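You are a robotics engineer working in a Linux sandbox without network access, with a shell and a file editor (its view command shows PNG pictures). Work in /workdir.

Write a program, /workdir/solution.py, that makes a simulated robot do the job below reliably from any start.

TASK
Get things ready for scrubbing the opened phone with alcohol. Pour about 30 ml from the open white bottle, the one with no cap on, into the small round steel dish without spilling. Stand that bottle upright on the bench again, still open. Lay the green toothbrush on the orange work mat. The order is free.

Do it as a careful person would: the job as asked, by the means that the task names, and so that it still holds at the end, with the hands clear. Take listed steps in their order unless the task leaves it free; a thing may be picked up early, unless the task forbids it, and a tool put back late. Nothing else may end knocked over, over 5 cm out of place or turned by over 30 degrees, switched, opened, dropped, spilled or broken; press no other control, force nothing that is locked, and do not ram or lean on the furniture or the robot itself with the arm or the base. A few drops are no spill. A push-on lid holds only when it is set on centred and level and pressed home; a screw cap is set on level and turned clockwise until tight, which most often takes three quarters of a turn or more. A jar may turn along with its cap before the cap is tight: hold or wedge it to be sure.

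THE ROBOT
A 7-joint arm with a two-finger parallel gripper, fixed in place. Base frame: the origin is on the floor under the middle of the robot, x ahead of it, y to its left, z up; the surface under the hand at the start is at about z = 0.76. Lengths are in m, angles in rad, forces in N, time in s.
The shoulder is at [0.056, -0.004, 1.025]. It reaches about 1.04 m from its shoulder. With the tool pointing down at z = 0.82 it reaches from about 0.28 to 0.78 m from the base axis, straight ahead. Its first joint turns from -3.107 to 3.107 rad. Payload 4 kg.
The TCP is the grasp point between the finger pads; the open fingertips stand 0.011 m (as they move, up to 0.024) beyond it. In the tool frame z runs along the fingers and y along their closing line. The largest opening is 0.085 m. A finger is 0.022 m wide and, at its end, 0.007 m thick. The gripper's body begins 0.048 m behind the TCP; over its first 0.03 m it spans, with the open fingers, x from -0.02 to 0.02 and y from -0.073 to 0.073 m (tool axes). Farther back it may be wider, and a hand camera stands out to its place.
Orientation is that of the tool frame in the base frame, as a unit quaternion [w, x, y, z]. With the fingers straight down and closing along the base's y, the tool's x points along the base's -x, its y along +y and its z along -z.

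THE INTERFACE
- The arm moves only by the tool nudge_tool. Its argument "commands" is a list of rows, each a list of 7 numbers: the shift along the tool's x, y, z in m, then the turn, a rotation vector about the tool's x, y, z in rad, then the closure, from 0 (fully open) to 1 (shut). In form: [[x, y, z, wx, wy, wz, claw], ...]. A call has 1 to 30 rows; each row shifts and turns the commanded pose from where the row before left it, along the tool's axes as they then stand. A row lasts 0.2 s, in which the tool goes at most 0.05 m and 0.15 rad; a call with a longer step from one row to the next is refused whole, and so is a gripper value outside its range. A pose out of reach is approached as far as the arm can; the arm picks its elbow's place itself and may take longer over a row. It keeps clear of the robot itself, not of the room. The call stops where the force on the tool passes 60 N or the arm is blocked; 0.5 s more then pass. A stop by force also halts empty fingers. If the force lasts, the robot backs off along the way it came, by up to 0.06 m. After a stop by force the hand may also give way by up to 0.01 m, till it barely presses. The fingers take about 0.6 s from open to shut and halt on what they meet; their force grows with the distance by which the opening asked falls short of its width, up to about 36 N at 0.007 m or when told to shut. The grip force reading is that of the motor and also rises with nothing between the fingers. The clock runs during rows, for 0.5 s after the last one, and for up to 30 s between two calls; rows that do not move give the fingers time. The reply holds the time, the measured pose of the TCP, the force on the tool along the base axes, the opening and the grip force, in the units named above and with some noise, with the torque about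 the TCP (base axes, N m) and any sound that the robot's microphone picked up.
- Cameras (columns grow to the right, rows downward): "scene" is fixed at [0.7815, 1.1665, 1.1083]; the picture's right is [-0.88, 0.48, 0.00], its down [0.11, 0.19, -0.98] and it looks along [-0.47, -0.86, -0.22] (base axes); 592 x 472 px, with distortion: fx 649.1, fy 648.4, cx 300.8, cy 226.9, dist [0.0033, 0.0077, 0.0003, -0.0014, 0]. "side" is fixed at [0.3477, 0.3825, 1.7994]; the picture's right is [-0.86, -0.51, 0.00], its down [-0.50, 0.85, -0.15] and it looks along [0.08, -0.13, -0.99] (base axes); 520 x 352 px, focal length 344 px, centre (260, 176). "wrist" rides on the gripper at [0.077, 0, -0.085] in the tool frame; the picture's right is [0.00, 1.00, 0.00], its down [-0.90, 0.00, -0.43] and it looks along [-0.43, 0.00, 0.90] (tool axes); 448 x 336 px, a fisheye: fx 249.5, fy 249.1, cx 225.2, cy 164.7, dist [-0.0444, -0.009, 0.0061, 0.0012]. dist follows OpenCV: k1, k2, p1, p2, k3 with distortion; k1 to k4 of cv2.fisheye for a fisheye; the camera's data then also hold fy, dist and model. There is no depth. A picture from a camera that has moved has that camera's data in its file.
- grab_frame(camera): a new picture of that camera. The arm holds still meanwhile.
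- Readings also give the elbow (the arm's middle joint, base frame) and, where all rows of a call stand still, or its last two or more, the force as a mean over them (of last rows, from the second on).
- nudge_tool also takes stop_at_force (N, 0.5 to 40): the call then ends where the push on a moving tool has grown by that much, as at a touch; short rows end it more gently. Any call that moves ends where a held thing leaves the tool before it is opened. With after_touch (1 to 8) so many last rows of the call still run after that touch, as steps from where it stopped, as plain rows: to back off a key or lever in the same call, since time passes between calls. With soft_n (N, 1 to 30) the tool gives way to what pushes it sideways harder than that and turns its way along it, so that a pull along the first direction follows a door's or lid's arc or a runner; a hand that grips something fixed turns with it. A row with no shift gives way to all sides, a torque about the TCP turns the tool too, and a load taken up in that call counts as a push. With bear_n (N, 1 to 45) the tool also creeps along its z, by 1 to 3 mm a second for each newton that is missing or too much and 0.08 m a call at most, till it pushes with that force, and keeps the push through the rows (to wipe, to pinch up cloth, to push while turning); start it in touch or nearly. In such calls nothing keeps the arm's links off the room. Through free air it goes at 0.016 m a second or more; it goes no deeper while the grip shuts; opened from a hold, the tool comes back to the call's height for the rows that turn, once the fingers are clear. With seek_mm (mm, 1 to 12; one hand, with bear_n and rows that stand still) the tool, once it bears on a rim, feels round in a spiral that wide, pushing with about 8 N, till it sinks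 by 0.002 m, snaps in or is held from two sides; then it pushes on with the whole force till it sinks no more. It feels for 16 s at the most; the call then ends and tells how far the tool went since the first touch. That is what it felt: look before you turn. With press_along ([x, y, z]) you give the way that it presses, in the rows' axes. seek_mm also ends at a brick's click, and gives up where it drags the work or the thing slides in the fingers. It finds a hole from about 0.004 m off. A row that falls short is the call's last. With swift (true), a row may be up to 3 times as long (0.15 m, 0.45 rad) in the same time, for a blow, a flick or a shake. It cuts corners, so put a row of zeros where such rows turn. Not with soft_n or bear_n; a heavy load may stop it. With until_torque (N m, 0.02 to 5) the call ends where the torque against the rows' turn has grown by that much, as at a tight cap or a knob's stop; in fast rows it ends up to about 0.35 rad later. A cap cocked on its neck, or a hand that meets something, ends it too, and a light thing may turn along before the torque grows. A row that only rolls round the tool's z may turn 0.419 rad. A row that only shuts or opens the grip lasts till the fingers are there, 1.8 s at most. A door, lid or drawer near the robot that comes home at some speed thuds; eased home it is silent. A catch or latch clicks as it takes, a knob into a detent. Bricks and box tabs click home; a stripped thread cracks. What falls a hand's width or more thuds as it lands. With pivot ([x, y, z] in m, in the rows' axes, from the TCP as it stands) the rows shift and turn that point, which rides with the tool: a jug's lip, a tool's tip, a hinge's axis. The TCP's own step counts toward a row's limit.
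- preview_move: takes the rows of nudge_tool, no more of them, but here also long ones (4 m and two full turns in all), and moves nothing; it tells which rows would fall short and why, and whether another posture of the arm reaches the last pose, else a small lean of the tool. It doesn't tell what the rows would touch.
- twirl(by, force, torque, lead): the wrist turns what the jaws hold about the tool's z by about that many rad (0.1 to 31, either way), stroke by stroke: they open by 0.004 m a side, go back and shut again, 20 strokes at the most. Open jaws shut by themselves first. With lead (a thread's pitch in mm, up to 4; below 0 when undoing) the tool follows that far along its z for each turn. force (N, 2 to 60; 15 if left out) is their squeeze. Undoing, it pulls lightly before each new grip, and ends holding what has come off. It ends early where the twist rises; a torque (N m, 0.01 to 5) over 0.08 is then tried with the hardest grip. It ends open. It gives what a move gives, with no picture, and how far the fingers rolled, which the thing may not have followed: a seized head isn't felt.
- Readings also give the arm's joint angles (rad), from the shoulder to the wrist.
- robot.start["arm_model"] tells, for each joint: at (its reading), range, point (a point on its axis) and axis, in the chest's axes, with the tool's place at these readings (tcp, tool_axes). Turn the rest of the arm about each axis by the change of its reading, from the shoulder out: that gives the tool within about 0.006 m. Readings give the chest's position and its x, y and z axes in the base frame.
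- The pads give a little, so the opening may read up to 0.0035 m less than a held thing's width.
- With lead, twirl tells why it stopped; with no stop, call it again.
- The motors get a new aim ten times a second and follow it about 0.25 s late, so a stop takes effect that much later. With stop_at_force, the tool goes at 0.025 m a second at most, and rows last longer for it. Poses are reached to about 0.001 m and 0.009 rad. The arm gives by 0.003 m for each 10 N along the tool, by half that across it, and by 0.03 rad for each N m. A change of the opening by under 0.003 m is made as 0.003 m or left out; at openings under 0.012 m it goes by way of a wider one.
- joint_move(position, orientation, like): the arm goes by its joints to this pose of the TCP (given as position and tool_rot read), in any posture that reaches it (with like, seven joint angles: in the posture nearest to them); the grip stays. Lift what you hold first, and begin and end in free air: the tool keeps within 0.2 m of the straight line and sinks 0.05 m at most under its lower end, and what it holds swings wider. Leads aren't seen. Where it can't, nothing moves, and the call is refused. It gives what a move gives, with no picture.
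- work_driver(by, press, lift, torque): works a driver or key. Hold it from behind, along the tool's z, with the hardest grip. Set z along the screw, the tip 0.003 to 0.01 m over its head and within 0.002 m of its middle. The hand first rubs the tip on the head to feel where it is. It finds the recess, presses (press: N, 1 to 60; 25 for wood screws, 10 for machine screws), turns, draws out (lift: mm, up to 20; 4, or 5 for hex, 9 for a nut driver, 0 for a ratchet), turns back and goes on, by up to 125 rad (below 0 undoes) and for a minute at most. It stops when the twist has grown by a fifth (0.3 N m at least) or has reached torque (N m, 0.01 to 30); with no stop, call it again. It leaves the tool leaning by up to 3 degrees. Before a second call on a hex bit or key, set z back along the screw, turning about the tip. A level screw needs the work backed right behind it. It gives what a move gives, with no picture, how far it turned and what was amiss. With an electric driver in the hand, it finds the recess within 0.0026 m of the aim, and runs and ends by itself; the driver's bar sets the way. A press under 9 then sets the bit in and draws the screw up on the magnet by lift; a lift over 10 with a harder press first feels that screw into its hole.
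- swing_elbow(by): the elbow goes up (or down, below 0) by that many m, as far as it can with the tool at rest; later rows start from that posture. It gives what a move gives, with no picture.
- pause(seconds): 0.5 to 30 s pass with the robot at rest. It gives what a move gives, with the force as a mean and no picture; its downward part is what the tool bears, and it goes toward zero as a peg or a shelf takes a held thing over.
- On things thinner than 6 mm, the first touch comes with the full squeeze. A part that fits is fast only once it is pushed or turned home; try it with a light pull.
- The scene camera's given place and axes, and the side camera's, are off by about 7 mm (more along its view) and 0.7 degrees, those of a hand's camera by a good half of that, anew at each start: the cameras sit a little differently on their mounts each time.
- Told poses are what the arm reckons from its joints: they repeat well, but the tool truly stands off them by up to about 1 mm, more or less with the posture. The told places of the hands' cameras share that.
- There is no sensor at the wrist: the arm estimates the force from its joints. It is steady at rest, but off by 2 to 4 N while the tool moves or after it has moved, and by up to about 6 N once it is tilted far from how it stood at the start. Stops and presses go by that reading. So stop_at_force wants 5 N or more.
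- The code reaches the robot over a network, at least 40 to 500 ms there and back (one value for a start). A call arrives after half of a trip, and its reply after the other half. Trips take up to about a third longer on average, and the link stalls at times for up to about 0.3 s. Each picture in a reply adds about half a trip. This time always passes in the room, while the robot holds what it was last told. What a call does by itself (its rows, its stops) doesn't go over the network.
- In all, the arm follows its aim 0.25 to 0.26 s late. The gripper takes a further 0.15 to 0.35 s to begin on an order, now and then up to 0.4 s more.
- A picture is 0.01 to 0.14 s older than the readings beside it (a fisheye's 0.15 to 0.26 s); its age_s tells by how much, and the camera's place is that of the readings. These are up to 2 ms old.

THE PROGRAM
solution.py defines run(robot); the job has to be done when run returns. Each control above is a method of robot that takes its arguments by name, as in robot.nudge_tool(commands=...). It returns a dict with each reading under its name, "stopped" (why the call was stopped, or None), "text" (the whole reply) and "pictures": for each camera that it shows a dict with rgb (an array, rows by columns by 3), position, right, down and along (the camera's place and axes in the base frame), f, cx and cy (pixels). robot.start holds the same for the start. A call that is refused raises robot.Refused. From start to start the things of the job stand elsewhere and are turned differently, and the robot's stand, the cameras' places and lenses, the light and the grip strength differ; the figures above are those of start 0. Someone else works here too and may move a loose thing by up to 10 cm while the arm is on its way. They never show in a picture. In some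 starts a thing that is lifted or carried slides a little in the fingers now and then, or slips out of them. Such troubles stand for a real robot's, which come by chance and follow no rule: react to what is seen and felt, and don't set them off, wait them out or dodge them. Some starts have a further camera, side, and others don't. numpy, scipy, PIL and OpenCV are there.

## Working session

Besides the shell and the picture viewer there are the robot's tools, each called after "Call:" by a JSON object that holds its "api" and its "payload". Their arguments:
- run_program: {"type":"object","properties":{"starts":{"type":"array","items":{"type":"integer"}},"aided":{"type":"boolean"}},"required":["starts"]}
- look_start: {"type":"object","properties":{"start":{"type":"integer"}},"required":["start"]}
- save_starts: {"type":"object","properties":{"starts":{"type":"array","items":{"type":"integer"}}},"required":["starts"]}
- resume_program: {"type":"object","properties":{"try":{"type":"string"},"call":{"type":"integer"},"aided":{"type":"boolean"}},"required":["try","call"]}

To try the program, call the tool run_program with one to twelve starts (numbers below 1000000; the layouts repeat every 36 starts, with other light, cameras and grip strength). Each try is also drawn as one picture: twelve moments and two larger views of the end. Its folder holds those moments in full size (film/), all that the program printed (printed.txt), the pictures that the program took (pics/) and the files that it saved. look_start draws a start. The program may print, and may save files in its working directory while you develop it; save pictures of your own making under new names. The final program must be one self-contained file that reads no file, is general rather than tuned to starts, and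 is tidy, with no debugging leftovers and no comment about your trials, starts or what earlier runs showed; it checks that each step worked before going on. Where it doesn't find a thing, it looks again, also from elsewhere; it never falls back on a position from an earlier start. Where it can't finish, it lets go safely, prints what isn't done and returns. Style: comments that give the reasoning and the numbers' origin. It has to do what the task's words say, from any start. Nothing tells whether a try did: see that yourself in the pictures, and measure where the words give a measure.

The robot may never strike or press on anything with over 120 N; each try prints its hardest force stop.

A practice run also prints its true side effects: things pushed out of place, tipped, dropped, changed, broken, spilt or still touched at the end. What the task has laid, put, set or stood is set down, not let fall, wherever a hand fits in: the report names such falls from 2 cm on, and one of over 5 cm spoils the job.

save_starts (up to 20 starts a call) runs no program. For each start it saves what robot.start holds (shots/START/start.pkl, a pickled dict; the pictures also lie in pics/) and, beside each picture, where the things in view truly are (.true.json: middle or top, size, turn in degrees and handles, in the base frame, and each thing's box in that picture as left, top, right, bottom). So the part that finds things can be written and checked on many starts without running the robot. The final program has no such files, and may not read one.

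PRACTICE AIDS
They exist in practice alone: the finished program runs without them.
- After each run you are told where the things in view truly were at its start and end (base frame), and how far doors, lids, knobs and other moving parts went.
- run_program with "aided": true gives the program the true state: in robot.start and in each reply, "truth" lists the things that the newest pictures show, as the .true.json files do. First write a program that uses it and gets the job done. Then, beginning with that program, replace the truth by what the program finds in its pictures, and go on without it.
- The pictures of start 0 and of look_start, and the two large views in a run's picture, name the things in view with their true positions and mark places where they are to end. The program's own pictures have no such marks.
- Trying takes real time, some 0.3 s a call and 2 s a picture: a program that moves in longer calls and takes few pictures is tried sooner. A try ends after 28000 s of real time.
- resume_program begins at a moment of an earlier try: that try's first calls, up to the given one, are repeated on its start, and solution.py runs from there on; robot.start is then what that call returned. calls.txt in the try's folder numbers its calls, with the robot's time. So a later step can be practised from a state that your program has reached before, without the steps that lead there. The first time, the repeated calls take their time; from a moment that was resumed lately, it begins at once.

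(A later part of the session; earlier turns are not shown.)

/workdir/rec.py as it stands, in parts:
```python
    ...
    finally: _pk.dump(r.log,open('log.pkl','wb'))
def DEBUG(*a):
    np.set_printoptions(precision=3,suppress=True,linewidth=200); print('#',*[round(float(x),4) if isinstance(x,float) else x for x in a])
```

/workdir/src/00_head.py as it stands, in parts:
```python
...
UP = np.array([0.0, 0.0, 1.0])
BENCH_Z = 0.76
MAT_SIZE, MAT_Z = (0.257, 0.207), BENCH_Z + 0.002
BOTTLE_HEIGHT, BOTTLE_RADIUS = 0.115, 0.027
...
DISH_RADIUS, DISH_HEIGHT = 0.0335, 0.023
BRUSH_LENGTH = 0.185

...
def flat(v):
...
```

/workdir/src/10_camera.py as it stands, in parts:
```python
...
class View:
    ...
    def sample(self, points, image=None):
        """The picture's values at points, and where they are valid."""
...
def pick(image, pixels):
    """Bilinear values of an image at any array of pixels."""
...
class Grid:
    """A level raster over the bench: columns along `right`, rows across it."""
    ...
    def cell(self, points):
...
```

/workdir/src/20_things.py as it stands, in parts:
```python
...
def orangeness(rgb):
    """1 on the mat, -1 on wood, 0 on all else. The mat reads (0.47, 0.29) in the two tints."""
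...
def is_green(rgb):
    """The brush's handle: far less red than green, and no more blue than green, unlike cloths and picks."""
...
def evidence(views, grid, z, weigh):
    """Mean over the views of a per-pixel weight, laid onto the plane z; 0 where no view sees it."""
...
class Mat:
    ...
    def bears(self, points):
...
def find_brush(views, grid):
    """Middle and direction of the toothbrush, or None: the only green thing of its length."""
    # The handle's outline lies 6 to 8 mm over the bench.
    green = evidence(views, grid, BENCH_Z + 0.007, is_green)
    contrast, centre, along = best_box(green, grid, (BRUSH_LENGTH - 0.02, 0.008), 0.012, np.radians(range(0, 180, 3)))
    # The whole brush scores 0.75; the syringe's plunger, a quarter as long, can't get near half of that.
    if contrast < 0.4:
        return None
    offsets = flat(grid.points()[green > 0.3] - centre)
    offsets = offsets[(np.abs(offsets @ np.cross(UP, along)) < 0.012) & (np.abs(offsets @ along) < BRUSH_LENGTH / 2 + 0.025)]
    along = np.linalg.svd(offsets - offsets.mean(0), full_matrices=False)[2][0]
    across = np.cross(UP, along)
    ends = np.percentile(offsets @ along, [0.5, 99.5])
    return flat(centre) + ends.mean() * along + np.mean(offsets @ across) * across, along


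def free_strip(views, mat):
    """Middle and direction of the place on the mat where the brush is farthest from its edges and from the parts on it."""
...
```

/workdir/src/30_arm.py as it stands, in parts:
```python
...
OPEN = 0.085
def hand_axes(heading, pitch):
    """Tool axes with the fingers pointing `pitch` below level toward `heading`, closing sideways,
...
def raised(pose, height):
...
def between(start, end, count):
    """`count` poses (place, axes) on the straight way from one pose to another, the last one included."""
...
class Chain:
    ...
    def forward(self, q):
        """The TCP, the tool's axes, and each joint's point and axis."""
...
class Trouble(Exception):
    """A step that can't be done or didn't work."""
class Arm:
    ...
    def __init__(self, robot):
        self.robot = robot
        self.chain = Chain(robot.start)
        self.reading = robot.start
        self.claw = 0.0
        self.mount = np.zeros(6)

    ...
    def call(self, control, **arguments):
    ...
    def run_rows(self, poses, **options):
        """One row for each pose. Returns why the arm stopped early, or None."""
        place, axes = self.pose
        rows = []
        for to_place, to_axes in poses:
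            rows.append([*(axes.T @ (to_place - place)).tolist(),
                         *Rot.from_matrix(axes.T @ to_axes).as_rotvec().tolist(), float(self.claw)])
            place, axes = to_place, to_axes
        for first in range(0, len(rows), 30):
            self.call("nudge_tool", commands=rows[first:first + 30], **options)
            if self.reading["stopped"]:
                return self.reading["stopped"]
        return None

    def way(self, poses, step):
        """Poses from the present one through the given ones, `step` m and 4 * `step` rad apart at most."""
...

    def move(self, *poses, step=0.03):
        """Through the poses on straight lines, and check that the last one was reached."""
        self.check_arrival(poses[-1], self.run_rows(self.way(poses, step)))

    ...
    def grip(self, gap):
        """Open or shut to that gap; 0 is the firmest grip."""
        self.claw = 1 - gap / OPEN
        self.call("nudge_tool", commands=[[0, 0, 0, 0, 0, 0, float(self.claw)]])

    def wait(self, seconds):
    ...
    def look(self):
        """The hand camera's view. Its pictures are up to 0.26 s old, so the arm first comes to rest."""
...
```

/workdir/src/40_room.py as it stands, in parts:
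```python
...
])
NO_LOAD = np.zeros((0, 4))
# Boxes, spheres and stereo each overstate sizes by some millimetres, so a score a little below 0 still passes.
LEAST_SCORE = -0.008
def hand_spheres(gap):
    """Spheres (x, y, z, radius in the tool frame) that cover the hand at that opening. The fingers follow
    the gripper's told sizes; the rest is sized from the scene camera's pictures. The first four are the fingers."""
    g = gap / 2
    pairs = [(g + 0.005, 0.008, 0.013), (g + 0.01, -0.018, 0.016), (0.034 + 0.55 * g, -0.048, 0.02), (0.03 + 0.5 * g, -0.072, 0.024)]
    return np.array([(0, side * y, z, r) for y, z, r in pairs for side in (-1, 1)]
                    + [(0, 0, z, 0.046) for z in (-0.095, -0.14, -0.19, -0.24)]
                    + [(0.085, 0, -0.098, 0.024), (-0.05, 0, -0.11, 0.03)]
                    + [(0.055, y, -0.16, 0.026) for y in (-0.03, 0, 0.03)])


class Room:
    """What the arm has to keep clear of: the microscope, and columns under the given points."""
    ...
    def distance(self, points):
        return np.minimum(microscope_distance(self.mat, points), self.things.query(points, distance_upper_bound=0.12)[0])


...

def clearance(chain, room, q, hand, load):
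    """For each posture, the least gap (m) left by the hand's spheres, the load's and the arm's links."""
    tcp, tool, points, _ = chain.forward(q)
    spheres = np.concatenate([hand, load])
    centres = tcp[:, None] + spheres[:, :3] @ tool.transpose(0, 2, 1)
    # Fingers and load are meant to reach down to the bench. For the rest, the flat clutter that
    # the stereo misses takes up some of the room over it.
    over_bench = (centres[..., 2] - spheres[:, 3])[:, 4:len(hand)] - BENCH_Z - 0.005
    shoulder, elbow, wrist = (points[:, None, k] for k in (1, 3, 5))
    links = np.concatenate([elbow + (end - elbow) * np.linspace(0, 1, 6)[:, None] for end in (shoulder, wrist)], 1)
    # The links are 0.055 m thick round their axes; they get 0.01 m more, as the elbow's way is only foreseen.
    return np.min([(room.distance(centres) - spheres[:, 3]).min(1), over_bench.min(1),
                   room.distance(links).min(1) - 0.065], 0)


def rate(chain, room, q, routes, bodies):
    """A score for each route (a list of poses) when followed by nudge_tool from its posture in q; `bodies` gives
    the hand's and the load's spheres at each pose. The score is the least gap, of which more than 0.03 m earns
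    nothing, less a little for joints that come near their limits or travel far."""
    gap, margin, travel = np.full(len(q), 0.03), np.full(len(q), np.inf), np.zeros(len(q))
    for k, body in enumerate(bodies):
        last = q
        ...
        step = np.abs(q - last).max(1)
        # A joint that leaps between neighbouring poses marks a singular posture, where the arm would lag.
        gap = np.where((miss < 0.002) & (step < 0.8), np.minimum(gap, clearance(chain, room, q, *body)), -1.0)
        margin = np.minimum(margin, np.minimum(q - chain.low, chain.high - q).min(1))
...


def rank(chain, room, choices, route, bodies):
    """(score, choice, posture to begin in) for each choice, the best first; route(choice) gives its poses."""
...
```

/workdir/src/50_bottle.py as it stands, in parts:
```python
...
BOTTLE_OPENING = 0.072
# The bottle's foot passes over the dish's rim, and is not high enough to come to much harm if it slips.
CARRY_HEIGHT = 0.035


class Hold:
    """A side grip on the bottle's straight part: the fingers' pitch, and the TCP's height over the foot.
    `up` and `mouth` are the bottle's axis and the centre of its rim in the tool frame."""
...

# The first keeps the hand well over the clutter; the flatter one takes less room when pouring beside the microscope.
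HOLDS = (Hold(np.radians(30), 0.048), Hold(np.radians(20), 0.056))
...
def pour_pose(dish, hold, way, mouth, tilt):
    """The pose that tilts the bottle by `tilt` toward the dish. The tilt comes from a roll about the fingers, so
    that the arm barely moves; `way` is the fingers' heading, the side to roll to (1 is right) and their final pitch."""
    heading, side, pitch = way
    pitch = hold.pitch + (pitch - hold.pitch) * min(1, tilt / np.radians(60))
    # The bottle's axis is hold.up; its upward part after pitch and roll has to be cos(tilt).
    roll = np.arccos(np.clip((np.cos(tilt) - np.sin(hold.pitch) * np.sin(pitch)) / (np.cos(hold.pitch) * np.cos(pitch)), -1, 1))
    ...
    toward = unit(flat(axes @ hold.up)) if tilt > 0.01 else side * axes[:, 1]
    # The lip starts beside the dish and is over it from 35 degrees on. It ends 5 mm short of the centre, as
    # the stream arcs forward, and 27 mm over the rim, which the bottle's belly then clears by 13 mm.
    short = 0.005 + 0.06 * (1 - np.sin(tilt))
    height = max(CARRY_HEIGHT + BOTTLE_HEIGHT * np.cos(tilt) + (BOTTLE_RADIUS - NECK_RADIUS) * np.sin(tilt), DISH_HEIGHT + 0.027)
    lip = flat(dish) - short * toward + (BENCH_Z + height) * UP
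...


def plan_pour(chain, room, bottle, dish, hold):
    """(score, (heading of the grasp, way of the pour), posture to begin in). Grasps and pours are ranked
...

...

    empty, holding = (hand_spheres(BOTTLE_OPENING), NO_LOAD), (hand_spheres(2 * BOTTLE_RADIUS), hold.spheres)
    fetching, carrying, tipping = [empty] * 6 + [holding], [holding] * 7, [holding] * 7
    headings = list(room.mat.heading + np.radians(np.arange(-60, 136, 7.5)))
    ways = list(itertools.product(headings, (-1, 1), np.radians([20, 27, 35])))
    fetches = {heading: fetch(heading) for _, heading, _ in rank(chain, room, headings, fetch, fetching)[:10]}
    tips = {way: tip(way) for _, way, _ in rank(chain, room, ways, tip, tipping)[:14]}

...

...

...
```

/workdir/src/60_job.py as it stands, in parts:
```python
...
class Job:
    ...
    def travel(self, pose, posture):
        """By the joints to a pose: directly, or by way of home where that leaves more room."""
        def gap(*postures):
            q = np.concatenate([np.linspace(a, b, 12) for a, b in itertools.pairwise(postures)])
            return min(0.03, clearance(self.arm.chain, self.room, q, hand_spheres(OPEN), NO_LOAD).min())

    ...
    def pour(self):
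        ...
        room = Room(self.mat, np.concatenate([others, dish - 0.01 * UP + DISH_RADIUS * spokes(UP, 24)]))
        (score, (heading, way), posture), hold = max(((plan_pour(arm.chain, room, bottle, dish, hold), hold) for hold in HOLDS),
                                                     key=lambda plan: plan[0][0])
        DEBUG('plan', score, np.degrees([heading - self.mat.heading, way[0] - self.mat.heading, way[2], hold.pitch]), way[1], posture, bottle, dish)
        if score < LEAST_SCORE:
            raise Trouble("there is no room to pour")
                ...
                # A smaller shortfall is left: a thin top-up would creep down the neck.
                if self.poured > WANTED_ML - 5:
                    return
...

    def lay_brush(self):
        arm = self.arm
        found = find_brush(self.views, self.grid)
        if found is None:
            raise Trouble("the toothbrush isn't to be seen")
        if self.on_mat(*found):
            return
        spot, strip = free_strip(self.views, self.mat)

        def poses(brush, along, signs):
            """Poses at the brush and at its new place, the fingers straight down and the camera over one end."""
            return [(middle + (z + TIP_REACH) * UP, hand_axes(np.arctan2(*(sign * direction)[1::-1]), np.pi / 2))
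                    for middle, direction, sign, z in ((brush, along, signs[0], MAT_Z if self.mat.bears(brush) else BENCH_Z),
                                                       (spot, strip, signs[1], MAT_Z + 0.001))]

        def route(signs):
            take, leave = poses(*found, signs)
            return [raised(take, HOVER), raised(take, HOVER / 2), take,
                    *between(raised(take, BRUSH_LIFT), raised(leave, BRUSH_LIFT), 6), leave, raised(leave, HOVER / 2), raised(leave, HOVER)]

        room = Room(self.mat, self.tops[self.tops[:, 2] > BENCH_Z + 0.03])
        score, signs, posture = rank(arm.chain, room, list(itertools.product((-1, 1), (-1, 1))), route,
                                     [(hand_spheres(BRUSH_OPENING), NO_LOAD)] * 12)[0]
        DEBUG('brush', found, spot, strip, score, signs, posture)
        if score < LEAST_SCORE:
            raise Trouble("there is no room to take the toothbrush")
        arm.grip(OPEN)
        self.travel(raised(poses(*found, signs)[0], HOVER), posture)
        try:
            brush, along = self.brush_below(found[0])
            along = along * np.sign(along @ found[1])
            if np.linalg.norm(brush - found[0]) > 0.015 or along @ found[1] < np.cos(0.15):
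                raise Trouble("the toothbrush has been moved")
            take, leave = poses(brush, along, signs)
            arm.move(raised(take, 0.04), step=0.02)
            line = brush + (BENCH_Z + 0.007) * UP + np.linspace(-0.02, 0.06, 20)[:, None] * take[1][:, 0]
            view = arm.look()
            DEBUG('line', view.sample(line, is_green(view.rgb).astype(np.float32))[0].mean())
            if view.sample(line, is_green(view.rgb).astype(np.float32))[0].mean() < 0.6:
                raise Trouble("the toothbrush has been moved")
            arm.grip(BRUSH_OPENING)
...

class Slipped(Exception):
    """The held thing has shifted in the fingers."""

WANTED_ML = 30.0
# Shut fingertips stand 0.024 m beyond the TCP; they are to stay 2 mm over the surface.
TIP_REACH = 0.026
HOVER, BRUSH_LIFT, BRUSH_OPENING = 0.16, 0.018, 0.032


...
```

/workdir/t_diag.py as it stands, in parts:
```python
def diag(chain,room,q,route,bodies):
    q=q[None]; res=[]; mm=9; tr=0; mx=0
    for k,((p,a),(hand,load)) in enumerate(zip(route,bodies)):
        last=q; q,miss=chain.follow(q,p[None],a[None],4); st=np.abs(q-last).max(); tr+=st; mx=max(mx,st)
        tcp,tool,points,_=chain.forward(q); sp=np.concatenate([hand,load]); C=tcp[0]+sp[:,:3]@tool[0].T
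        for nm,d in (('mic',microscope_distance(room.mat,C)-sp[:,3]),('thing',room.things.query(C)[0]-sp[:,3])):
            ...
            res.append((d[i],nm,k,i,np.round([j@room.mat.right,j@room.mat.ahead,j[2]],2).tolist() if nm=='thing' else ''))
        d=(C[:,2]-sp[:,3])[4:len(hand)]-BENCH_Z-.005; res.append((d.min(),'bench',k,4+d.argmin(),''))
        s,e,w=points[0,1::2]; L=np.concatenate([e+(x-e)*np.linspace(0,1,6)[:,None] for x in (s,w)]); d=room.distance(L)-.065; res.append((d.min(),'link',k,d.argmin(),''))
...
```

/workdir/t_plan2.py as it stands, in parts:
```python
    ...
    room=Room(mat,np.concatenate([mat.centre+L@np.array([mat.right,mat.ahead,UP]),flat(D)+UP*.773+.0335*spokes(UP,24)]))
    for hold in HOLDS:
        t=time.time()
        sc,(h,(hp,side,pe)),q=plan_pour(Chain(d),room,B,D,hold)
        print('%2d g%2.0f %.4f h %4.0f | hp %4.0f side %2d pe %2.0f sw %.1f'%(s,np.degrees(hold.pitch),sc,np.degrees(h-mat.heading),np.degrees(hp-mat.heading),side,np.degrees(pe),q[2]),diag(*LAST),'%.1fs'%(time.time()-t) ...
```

View /workdir/v/a.png

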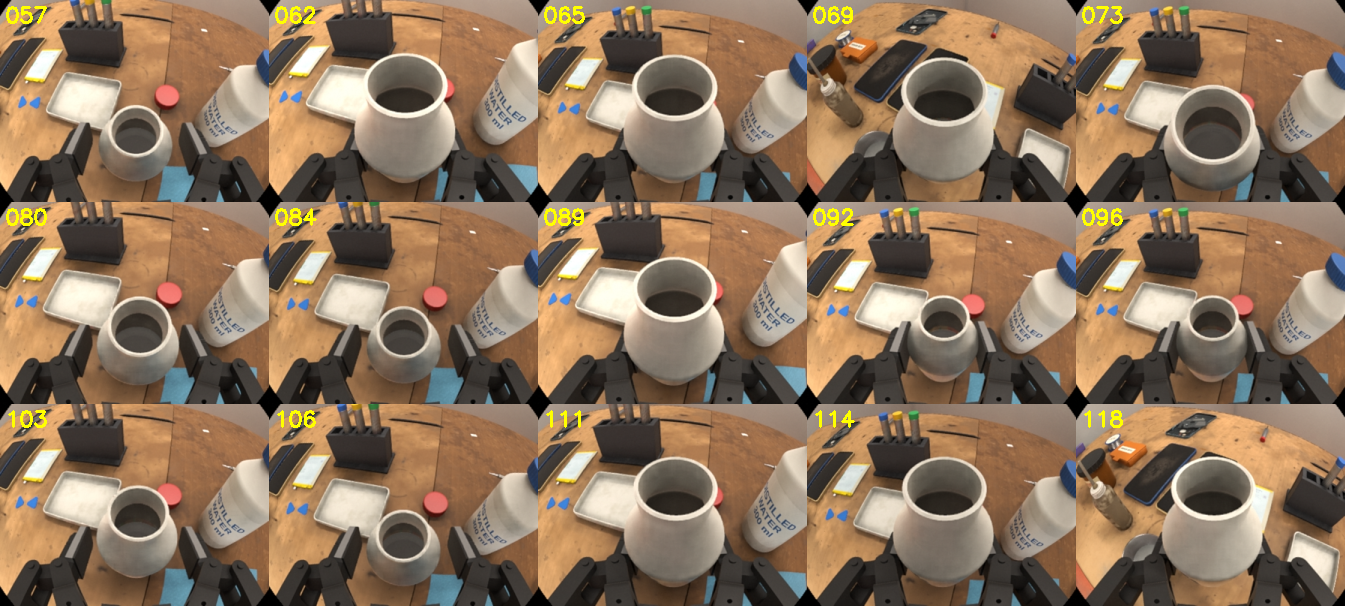

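```bash
cd /workdir && python - <<'E'
s=open('src/40_room.py').read()
a=s.index("def clearance("); b=s.index("def rate(")
s=s[:a]+'''def clearance(chain, room, q, spheres):
    """For each posture, the least gap (m) left by the arm's links and by spheres that ride with the tool."""
    tcp, tool, points, _ = chain.forward(q)
    centres = tcp[:, None] + spheres[:, :3] @ tool.transpose(0, 2, 1)
    shoulder, elbow, wrist = (points[:, None, k] for k in (1, 3, 5))
    links = np.concatenate([elbow + (end - elbow) * np.linspace(0, 1, 6)[:, None] for end in (shoulder, wrist)], 1)
    # The links are 0.055 m thick round their axes; they get 0.01 m more, as the elbow's way is only foreseen.
    return np.minimum((room.distance(centres) - spheres[:, 3]).min(1), room.distance(links).min(1) - 0.065)


'''+s[b:]
s=s.replace("clearance(chain, room, q, *body)","clearance(chain, room, q, body)").replace("NO_LOAD = np.zeros((0, 4))\n","").replace(" The first four are the fingers.","")
s=s.replace("""`bodies` gives
    the hand's and the load's spheres at each pose.""","""`bodies` gives
    the spheres of hand and load at each pose.""")
open('src/40_room.py','w').write(s)

s=open('src/50_bottle.py').read()
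s=s.replace('''`way` is the fingers' heading, the side to roll to (1 is right) and their final pitch."""
    heading, side, pitch = way
    pitch = hold.pitch + (pitch - hold.pitch) * min(1, tilt / np.radians(60))
''','''`way` is the fingers' heading and the side to roll to (1 is right)."""
    heading, side = way
    pitch = hold.pitch + (POUR_PITCH - hold.pitch) * min(1, tilt / np.radians(60))
''')
s=s.replace("and 27 mm over the rim, which the bottle's belly then clears by 13 mm.","and 30 mm over the rim, which the bottle's belly then clears by 16 mm.").replace("DISH_HEIGHT + 0.027","DISH_HEIGHT + 0.03")
s=s.replace('''CARRY_HEIGHT = 0.035
''','''CARRY_HEIGHT = 0.035
# With flat fingers the tipped bottle lies on the lower pad, so its weight hardly pulls it out of the grip.
# At this pitch the lower knuckle still stays 0.02 m over the bench.
POUR_PITCH = np.radians(20)
''')
s=s.replace("(hand_spheres(BOTTLE_OPENING), NO_LOAD), (hand_spheres(2 * BOTTLE_RADIUS), hold.spheres)","hand_spheres(BOTTLE_OPENING), np.r_[hand_spheres(2 * BOTTLE_RADIUS), hold.spheres]")
s=s.replace("np.arange(-60, 136, 7.5)","np.arange(-60, 136, 5)").replace("itertools.product(headings, (-1, 1), np.radians([20, 27, 35]))","itertools.product(headings, (-1, 1))").replace("fetching)[:10]","fetching)[:16]").replace("tipping)[:14]","tipping)[:16]")
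s=s.replace("# The first keeps the hand well over the clutter; the flatter one takes less room when pouring beside the microscope.","# The first keeps the hand 0.03 m over the bench and its clutter. The flatter one, with 0.017 m, takes less\n# room when pouring beside the microscope.")
open('src/50_bottle.py','w').write(s)

s=open('src/30_arm.py').read()
s=s.replace('''        self.claw = 1 - gap / OPEN
        self.call("nudge_tool", commands=[[0, 0, 0, 0, 0, 0, float(self.claw)]])
''','''        if self.claw != 1 - gap / OPEN:
            self.claw = 1 - gap / OPEN
            self.call("nudge_tool", commands=[[0, 0, 0, 0, 0, 0, self.claw]])
''').replace("float(self.claw)","self.claw")
open('src/30_arm.py','w').write(s)

s=open('src/60_job.py').read()
s=s.replace("hand_spheres(OPEN), NO_LOAD)","hand_spheres(OPEN))")
a=s.index("        (score, (heading, way), posture), hold = max("); b=s.index("        if score < LEAST_SCORE:")
s=s[:a]+'''        plans = [plan_pour(arm.chain, room, bottle, dish, hold) for hold in HOLDS]
        # The flatter hold is only taken where room is short and it gives more.
        tight = plans[0][0] < min(0.012, plans[1][0] - 0.002)
        (score, (heading, way), posture), hold = plans[int(tight)], HOLDS[int(tight)]
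        DEBUG('plan', score, np.degrees([heading - self.mat.heading, way[0] - self.mat.heading, hold.pitch]), way[1], posture)
'''+s[b:]
a=s.index("    def lay_brush(self):"); b=s.index("class Slipped")
s=s[:a]+'''    def lay_brush(self):
        arm = self.arm
        brush = find_brush(self.views, self.grid)
        if brush is None:
            raise Trouble("the toothbrush isn't to be seen")
        if lies_on_mat(self.views, self.mat, *brush):
            return
        strip = free_strip(self.views, self.mat)
        # The brush's own stereo points reach up to 0.025 m.
        room = Room(self.mat, self.tops[self.tops[:, 2] > BENCH_Z + 0.03])
        score, grip, posture = plan_brush(arm.chain, room, self.views, brush, strip)
        DEBUG('brush', score, grip, posture)
        if score < LEAST_SCORE:
            raise Trouble("there is no room to take the toothbrush")
        arm.grip(OPEN)
        self.travel(raised(brush_poses(self.mat, brush, strip, grip)[0], HOVER), posture)
        middle, along = self.brush_below(arm.look(), brush[0])
        along = along * np.sign(along @ brush[1])
        # The plan holds for small corrections only.
        if np.linalg.norm(middle - brush[0]) > 0.012 or along @ brush[1] < np.cos(0.15):
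            raise Trouble("the toothbrush has been moved")
        take, leave = brush_poses(self.mat, (middle, along), strip, grip)
        try:
            arm.move(raised(take, 0.03), step=0.02)
            view = arm.look()
            handle = flat(take[0]) + (BENCH_Z + BRUSH_OUTLINE) * UP + np.outer(np.linspace(-0.015, 0.03, 10), take[1][:, 0])
            if view.sample(handle, is_green(view.rgb).astype(np.float32))[0].mean() < 0.6:
                raise Trouble("the toothbrush isn't between the fingers")
            arm.grip(BRUSH_OPENING)
            arm.move(take, step=0.004, stop_at_force=10)
            arm.grip(0)
            for pose in (raised(take, BRUSH_LIFT), raised(leave, BRUSH_LIFT), leave):
                # The handle is 0.011 m wide in the fingers; empty, they close to under 0.002 m.
                if not 0.003 < arm.gap < 0.022:
                    raise Trouble("the toothbrush isn't in the fingers")
                arm.move(pose, step=0.01)
                DEBUG('gap', arm.gap)
        finally:
            arm.grip(BRUSH_OPENING)
            arm.run_rows(arm.way([raised(arm.pose, take[0][2] + HOVER - arm.pose[0][2])], 0.02))
            arm.grip(OPEN)
        view = arm.look()
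        if not lies_on_mat([view], self.mat, *self.brush_below(view, strip[0])):
            raise Trouble("the toothbrush isn't fully on the mat")

    @staticmethod
    def brush_below(view, place):
        brush = find_brush([view], Grid(place, (0.3, 0.3), 0.0015))
        if brush is None:
            raise Trouble("the toothbrush isn't under the hand")
        return brush


'''+s[b:]
s=s.replace('''# Shut fingertips stand 0.024 m beyond the TCP; they are to stay 2 mm over the surface.
TIP_REACH = 0.026
HOVER, BRUSH_LIFT, BRUSH_OPENING = 0.16, 0.018, 0.032
''','').replace("WANTED_ML = 30.0","WANTED_ML = 29.0").replace("WANTED_ML - 5","WANTED_ML - 4")
open('src/60_job.py','w').write(s)
s=open('src/30_arm.py').read()
s=s.replace("def move(self, *poses, step=0.03):","def move(self, *poses, step=0.03, **options):").replace("self.run_rows(self.way(poses, step)))","self.run_rows(self.way(poses, step), **options))")
open('src/30_arm.py','w').write(s)
s=open('src/20_things.py').read()
s=s.replace("    # The handle's outline lies 6 to 8 mm over the bench.\n","").replace("BENCH_Z + 0.007, is_green","BENCH_Z + BRUSH_OUTLINE, is_green")
s+='''

def lies_on_mat(views, mat, middle, along):
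    """Whether the brush is within the mat's outline, but for the 5 mm to which both are seen, and has
    orange beside it all along, as it wouldn't on the phone or if the mat had been moved."""
    line = middle + np.outer(np.linspace(-1, 1, 15), (BRUSH_LENGTH / 2 - 0.005) * along)
    beside = line + MAT_Z * UP + np.multiply.outer([-0.012, 0.012], np.cross(UP, along))[:, None]
    orange = [(values > 0.4) & valid for view in views for values, valid in [view.sample(beside, orangeness(view.rgb).astype(np.float32))]]
    return mat.bears(line) and np.any(orange, (0, 1)).mean() > 0.8
'''
open('src/20_things.py','w').write(s)
s=open('src/00_head.py').read()
s=s.replace("BRUSH_LENGTH = 0.185","BRUSH_LENGTH, BRUSH_OUTLINE = 0.185, 0.007")
open('src/00_head.py','w').write(s)
E
cat > src/55_brush.py <<'E'
# ---------------------------------------------------------------- poses with the brush

# Shut fingertips stand 0.024 m beyond the TCP; they are to stay 2 mm over the surface.
TIP_REACH = 0.026
# From this far over the grasp the hand camera sees the whole brush.
HOVER = 0.16
# Over the tin (0.013 m) and the phone's parts, and no higher, should it slip.
BRUSH_LIFT = 0.018
# 0.01 m to spare on each side of the handle.
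BRUSH_OPENING = 0.032


def brush_poses(mat, brush, strip, grip):
    """The poses that take the brush and that lay it on the strip, with the fingers straight down. `grip` is
    the end over which the camera stands (1 or -1), and how far from the middle toward it the handle is taken."""
    end, offset = grip
    first = end * brush[1]
    # The brush is turned the shorter way, and let go 1 mm over the mat.
    places = ((brush[0], first, MAT_Z if mat.bears(brush[0] + offset * first) else BENCH_Z),
              (strip[0], strip[1] * np.copysign(1, strip[1] @ first), MAT_Z + 0.001))
    return [(middle + offset * along + (z + TIP_REACH) * UP, hand_axes(np.arctan2(along[1], along[0]), np.pi / 2))
            for middle, along, z in places]


def plan_brush(chain, room, views, brush, strip):
    """(score, grip, posture to begin in): where the hand has room and the fingertips come down on bare bench or mat."""
    def route(grip):
        take, leave = brush_poses(room.mat, brush, strip, grip)
        return [raised(take, HOVER), raised(take, HOVER / 2), take, raised(take, BRUSH_LIFT),
                *between(raised(take, BRUSH_LIFT), raised(leave, BRUSH_LIFT), 6), leave, raised(leave, HOVER / 2), raised(leave, HOVER)]

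    grid = Grid(brush[0], (0.2, 0.2), 0.002)
    bare = np.abs(evidence(views, grid, MAT_Z, orangeness))
    # The fingertips are 0.022 m wide and 0.007 m thick.
    tips = np.array(list(itertools.product((-0.011, 0, 0.011), (-0.024, -0.016, 0.016, 0.024), [0])))

    def merit(plan):
        place, axes = brush_poses(room.mat, brush, strip, plan[1])[0]
        return plan[0] + 0.03 * pick(bare, grid.cell(place + tips @ axes.T)).mean() - 0.3 * abs(plan[1][1])

    hand, plans = hand_spheres(BRUSH_OPENING), []
    for offset in (0, -0.02, 0.02, -0.04, 0.04):
        # The brush counts by its middle line, since the stereo draws its neighbours too wide.
        held = np.r_[hand, [(x - offset, 0, TIP_REACH - BRUSH_OUTLINE, 0) for x in np.linspace(-0.5, 0.5, 11) * BRUSH_LENGTH]]
        plans += rank(chain, room, [(1, offset), (-1, offset)], route, [hand] * 3 + [held] * 7 + [hand] * 3)
    return max([plan for plan in plans if plan[0] >= LEAST_SCORE] or plans, key=merit)
E
sed -i 's/for k,((p,a),(hand,load)) in/for k,((p,a),sp) in/; s/ sp=np.concatenate(\[hand,load\]);//; s/^        d=(C\[:,2\]-sp\[:,3\])\[4:len(hand)\]-BENCH_Z-.005;/        d=(C[:,2]-sp[:,3])[4:17]-BENCH_Z;/' t_diag.py
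sed -i "s/(hp,side,pe)/(hp,side)/; s/ pe %2.0f sw/ sw/; s/side,np.degrees(pe),/side,/; s/for hold in HOLDS:/for hold in HOLDS[:1+(s in (7,15,21,26,32))]:/" t_plan2.py; python t_plan2.py
```

```text
 0 g30 0.0255 h   30 | hp   25 side -1 sw -1.0 bench 0.021@19/4 thing 0.027@19/4[0.15, 0.21, 0.77] | margin 0.82 q4@2 travel 1.8 max 0.18 1.4s
 1 g30 0.0249 h  -25 | hp  -20 side -1 sw -1.0 bench 0.021@19/4 thing 0.027@19/4[0.1, 0.19, 0.77] link 0.029@20/11 | margin 0.52 q4@2 travel 2.1 max 0.28 1.6s
 2 g30 0.0246 h   70 | hp  100 side  1 sw -1.0 bench 0.021@19/5 thing 0.027@19/5[0.07, 0.17, 0.77] | margin 0.64 q6@0 travel 2.2 max 0.29 1.5s
 3 g30 0.0253 h  -40 | hp  -15 side -1 sw -1.0 bench 0.021@19/4 thing 0.028@19/4[0.09, 0.19, 0.77] | margin 0.45 q4@14 travel 2.2 max 0.28 1.4s
 4 g30 0.0257 h  -25 | hp  -20 side -1 sw -1.0 bench 0.021@19/4 thing 0.028@19/4[0.12, 0.18, 0.77] | margin 0.38 q4@2 travel 2.2 max 0.27 1.6s
 5 g30 0.0247 h   -5 | hp    5 side -1 sw -1.0 bench 0.021@19/4 thing 0.027@19/4[0.1, 0.2, 0.77] | margin 0.53 q4@2 travel 2.0 max 0.22 1.4s
 6 g30 0.0255 h   15 | hp   20 side -1 sw -1.0 bench 0.021@19/4 thing 0.027@19/4[0.09, 0.19, 0.77] | margin 0.78 q4@2 travel 1.9 max 0.19 1.6s
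 7 g30 0.0038 h   60 | hp   25 side -1 sw -1.0 mic 0.006@6/4 thing 0.006@4/1[-0.03, 0.2, 0.82] bench 0.021@19/4 | margin 0.54 q7@20 travel 2.1 max 0.19 1.5s
 7 g20 0.0038 h   60 | hp   25 side -1 sw -1.0 thing 0.006@5/1[-0.03, 0.2, 0.82] mic 0.006@6/4 bench 0.017@5/13 | margin 0.46 q7@20 travel 2.1 max 0.34 1.5s
 8 g30 0.0254 h   50 | hp   35 side -1 sw -1.0 bench 0.021@19/4 thing 0.027@19/4[0.09, 0.2, 0.77] | margin 0.53 q7@20 travel 2.0 max 0.23 1.5s
 9 g30 0.0248 h   70 | hp   90 side  1 sw -1.0 bench 0.021@19/5 thing 0.027@19/3[0.05, 0.17, 0.77] | margin 0.81 q2@5 travel 2.1 max 0.29 1.5s
10 g30 0.0241 h  -30 | hp  -20 side -1 sw -1.0 bench 0.021@19/4 thing 0.026@19/4[0.15, 0.19, 0.77] | margin 0.76 q7@20 travel 2.1 max 0.28 1.4s
11 g30 0.0242 h   50 | hp   30 side -1 sw -1.0 bench 0.021@19/4 thing 0.026@19/2[0.09, 0.22, 0.77] | margin 0.50 q7@20 travel 2.2 max 0.19 1.5s
12 g30 0.0256 h  -25 | hp    0 side -1 sw -1.0 bench 0.021@19/4 thing 0.028@19/4[0.11, 0.19, 0.77] | margin 0.47 q4@2 travel 2.0 max 0.21 1.7s
13 g30 0.0260 h   50 | hp   40 side -1 sw -1.0 bench 0.021@19/4 thing 0.028@19/4[0.1, 0.22, 0.77] | margin 0.36 q7@20 travel 2.0 max 0.20 1.5s
14 g30 0.0245 h  -25 | hp  -10 side -1 sw -1.0 bench 0.021@19/4 thing 0.027@19/4[0.09, 0.19, 0.77] | margin 0.82 q4@14 travel 2.0 max 0.22 1.8s
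15 g30 -0.0097 h   55 | hp  115 side  1 sw -1.0 mic -0.007@16/19 thing -0.003@20/12[-0.01, 0.21, 0.84] bench 0.021@19/5 | margin 0.57 q6@20 travel 2.5 max 0.29 1.7s
15 g20 -0.0053 h   45 | hp  110 side  1 sw -1.0 mic -0.003@16/19 thing 0.004@20/12[-0.01, 0.21, 0.85] link 0.015@5/11 bench 0.017@5/13 | margin 0.66 q2@5 travel 2.7 max 0.26 1.7s
16 g30 0.0251 h    0 | hp    5 side -1 sw -0.5 bench 0.021@19/4 thing 0.027@19/4[0.09, 0.19, 0.77] | margin 0.68 q4@2 travel 1.9 max 0.21 1.5s
17 g30 0.0258 h   -5 | hp    5 side -1 sw -0.5 bench 0.021@19/4 thing 0.028@19/4[0.09, 0.2, 0.77] | margin 0.78 q4@2 travel 1.9 max 0.21 1.5s
18 g30 0.0255 h  -25 | hp  -15 side -1 sw -1.0 bench 0.021@19/4 thing 0.028@19/4[0.09, 0.2, 0.77] | margin 0.73 q7@20 travel 2.1 max 0.28 1.6s
19 g30 0.0255 h  -20 | hp  -15 side -1 sw -1.0 bench 0.021@19/4 thing 0.028@19/4[0.09, 0.19, 0.77] | margin 0.58 q4@2 travel 2.1 max 0.28 1.5s
20 g30 0.0253 h   50 | hp   40 side -1 sw -1.0 bench 0.021@19/4 thing 0.027@19/4[0.08, 0.22, 0.77] | margin 0.42 q7@20 travel 1.9 max 0.20 1.6s
21 g30 0.0088 h   80 | hp  115 side  1 sw -1.0 thing 0.011@20/12[-0.0, 0.21, 0.84] mic 0.015@16/19 bench 0.021@19/5 | margin 0.43 q6@0 travel 2.4 max 0.31 1.6s
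21 g20 0.0162 h   80 | hp  110 side  1 sw -1.0 bench 0.017@5/13 mic 0.019@18/0 thing 0.024@20/12[-0.0, 0.21, 0.84] | margin 0.43 q6@0 travel 2.4 max 0.27 1.6s
22 g30 0.0248 h  -30 | hp    0 side -1 sw -1.0 bench 0.021@19/4 thing 0.027@19/4[0.09, 0.18, 0.77] | margin 0.56 q4@14 travel 2.1 max 0.21 1.7s
23 g30 0.0250 h  -10 | hp    5 side -1 sw -0.5 bench 0.021@19/4 thing 0.027@19/4[0.09, 0.19, 0.77] | margin 0.57 q4@2 travel 1.9 max 0.20 1.6s
24 g30 0.0246 h   75 | hp  100 side  1 sw -1.0 bench 0.021@19/5 thing 0.027@19/5[0.1, 0.17, 0.77] | margin 0.57 q6@0 travel 2.2 max 0.29 1.7s
25 g30 0.0254 h   50 | hp   35 side -1 sw -1.0 bench 0.021@19/4 thing 0.027@19/4[0.09, 0.2, 0.77] | margin 0.49 q7@20 travel 2.0 max 0.23 1.5s
26 g30 -0.0039 h   70 | hp  110 side  1 sw -1.0 mic -0.002@16/19 thing 0.004@20/12[-0.01, 0.21, 0.84] bench 0.021@19/5 | margin 0.44 q6@20 travel 2.3 max 0.29 1.8s
26 g20 0.0052 h   70 | hp  110 side  1 sw -1.0 mic 0.008@18/0 thing 0.008@20/12[0.0, 0.22, 0.84] bench 0.017@5/13 | margin 0.39 q6@14 travel 2.4 max 0.27 1.9s
27 g30 0.0247 h  -30 | hp  -15 side -1 sw -1.0 bench 0.021@19/4 thing 0.027@19/4[0.1, 0.2, 0.77] | margin 0.35 q4@2 travel 2.1 max 0.24 1.6s
28 g30 0.0259 h    5 | hp    5 side -1 sw -0.5 bench 0.021@19/4 thing 0.028@19/4[0.09, 0.2, 0.77] | margin 0.71 q4@2 travel 1.8 max 0.19 1.5s
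29 g30 0.0256 h   35 | hp   40 side -1 sw -1.0 bench 0.021@19/4 thing 0.028@19/4[0.09, 0.21, 0.77] | margin 0.37 q7@20 travel 2.4 max 0.26 1.4s
30 g30 0.0247 h  -25 | hp  -15 side -1 sw -1.0 bench 0.021@19/4 thing 0.027@19/4[0.09, 0.19, 0.77] | margin 0.40 q4@14 travel 2.1 max 0.26 1.5s
31 g30 0.0246 h   90 | hp  110 side  1 sw -1.0 bench 0.021@19/5 thing 0.027@19/5[0.08, 0.17, 0.77] | margin 0.43 q6@20 travel 2.4 max 0.31 1.5s
32 g30 0.0020 h   85 | hp  115 side  1 sw -1.0 thing 0.004@20/12[-0.0, 0.21, 0.84] mic 0.007@16/19 bench 0.021@19/5 | margin 0.43 q6@0 travel 2.4 max 0.29 1.8s
32 g20 0.0086 h   80 | hp  110 side  1 sw -1.0 mic 0.011@18/0 thing 0.014@20/12[0.0, 0.22, 0.84] bench 0.017@5/13 | margin 0.58 q6@0 travel 2.4 max 0.26 1.9s
33 g30 0.0242 h  -20 | hp    0 side -1 sw -1.0 bench 0.021@19/4 thing 0.026@19/4[0.17, 0.15, 0.77] | margin 0.44 q4@14 travel 2.1 max 0.21 1.6s
34 g30 0.0247 h  -25 | hp    0 side -1 sw -1.0 bench 0.021@19/4 thing 0.027@19/4[0.09, 0.18, 0.77] | margin 0.36 q4@2 travel 2.2 max 0.21 1.6s
35 g30 0.0250 h   45 | hp   35 side -1 sw -1.0 bench 0.021@19/4 thing 0.027@19/2[0.09, 0.22, 0.77] | margin 0.76 q2@18 travel 1.9 max 0.19 1.6s
```

```bash
cd /workdir && python - <<'E'
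s=open('src/40_room.py').read()
s=s.replace('''    # The links are 0.055 m thick round their axes; they get 0.01 m more, as the elbow's way is only foreseen.
    return np.minimum((room.distance(centres) - spheres[:, 3]).min(1), room.distance(links).min(1) - 0.065)
''','''    # The links are 0.055 m thick round their axes. As the elbow's way is only foreseen, not commanded,
    # they get 0.01 m more, and what room they have beyond that counts half.
    spare = room.distance(links).min(1) - 0.065
    return np.min([(room.distance(centres) - spheres[:, 3]).min(1), spare, spare / 2], 0)
''').replace("distance_upper_bound=0.12","distance_upper_bound=0.13")
open('src/40_room.py','w').write(s)
s=open('src/50_bottle.py').read()
s=s.replace("0.005 + 0.06 * (1 - np.sin(tilt))","0.005 + 0.045 * (1 - np.sin(tilt))").replace("from 35 degrees on","from 25 degrees on")
open('src/50_bottle.py','w').write(s)
s=open('rec.py').read()
s=s[:s.index('def DEBUG')]+'''def DEBUG(*a):
    np.set_printoptions(precision=3,suppress=True,linewidth=200); open('debug.txt','a').write(' '.join(str(round(float(x),4) if isinstance(x,float) else x) for x in a)+'\\n')
'''
open('rec.py','w').write(s)
E
python t_plan2.py 15 26 1 2; cat src/*.py rec.py > solution.py; python -c "import solution"
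```

```text
15 g30 -0.0075 h   50 | hp  115 side  1 sw -1.0 mic -0.005@16/19 thing -0.003@20/12[-0.01, 0.21, 0.84] bench 0.021@19/5 | margin 0.58 q6@20 travel 2.6 max 0.29 1.9s
15 g20 -0.0039 h   45 | hp  110 side  1 sw -1.0 mic -0.001@16/19 thing 0.004@20/12[-0.01, 0.21, 0.85] link 0.015@5/11 bench 0.017@5/13 | margin 0.66 q2@5 travel 2.7 max 0.26 2.0s
26 g30 -0.0005 h   70 | hp  110 side  1 sw -1.0 mic 0.002@18/2 thing 0.004@20/12[-0.01, 0.21, 0.84] bench 0.021@19/5 | margin 0.45 q6@20 travel 2.4 max 0.29 1.9s
26 g20 0.0051 h   70 | hp  110 side  1 sw -1.0 mic 0.008@18/0 thing 0.008@20/12[0.0, 0.22, 0.84] bench 0.017@5/13 | margin 0.37 q6@14 travel 2.5 max 0.27 2.0s
 1 g30 0.0206 h   45 | hp   40 side -1 sw -1.0 bench 0.021@19/4 thing 0.022@14/17[0.1, 0.23, 0.77] | margin 0.40 q7@20 travel 1.9 max 0.20 1.8s
 2 g30 0.0200 h   35 | hp   25 side -1 sw -1.0 bench 0.021@19/4 thing 0.022@14/17[0.09, 0.22, 0.77] | margin 0.37 q7@20 travel 2.4 max 0.19 1.7s
```

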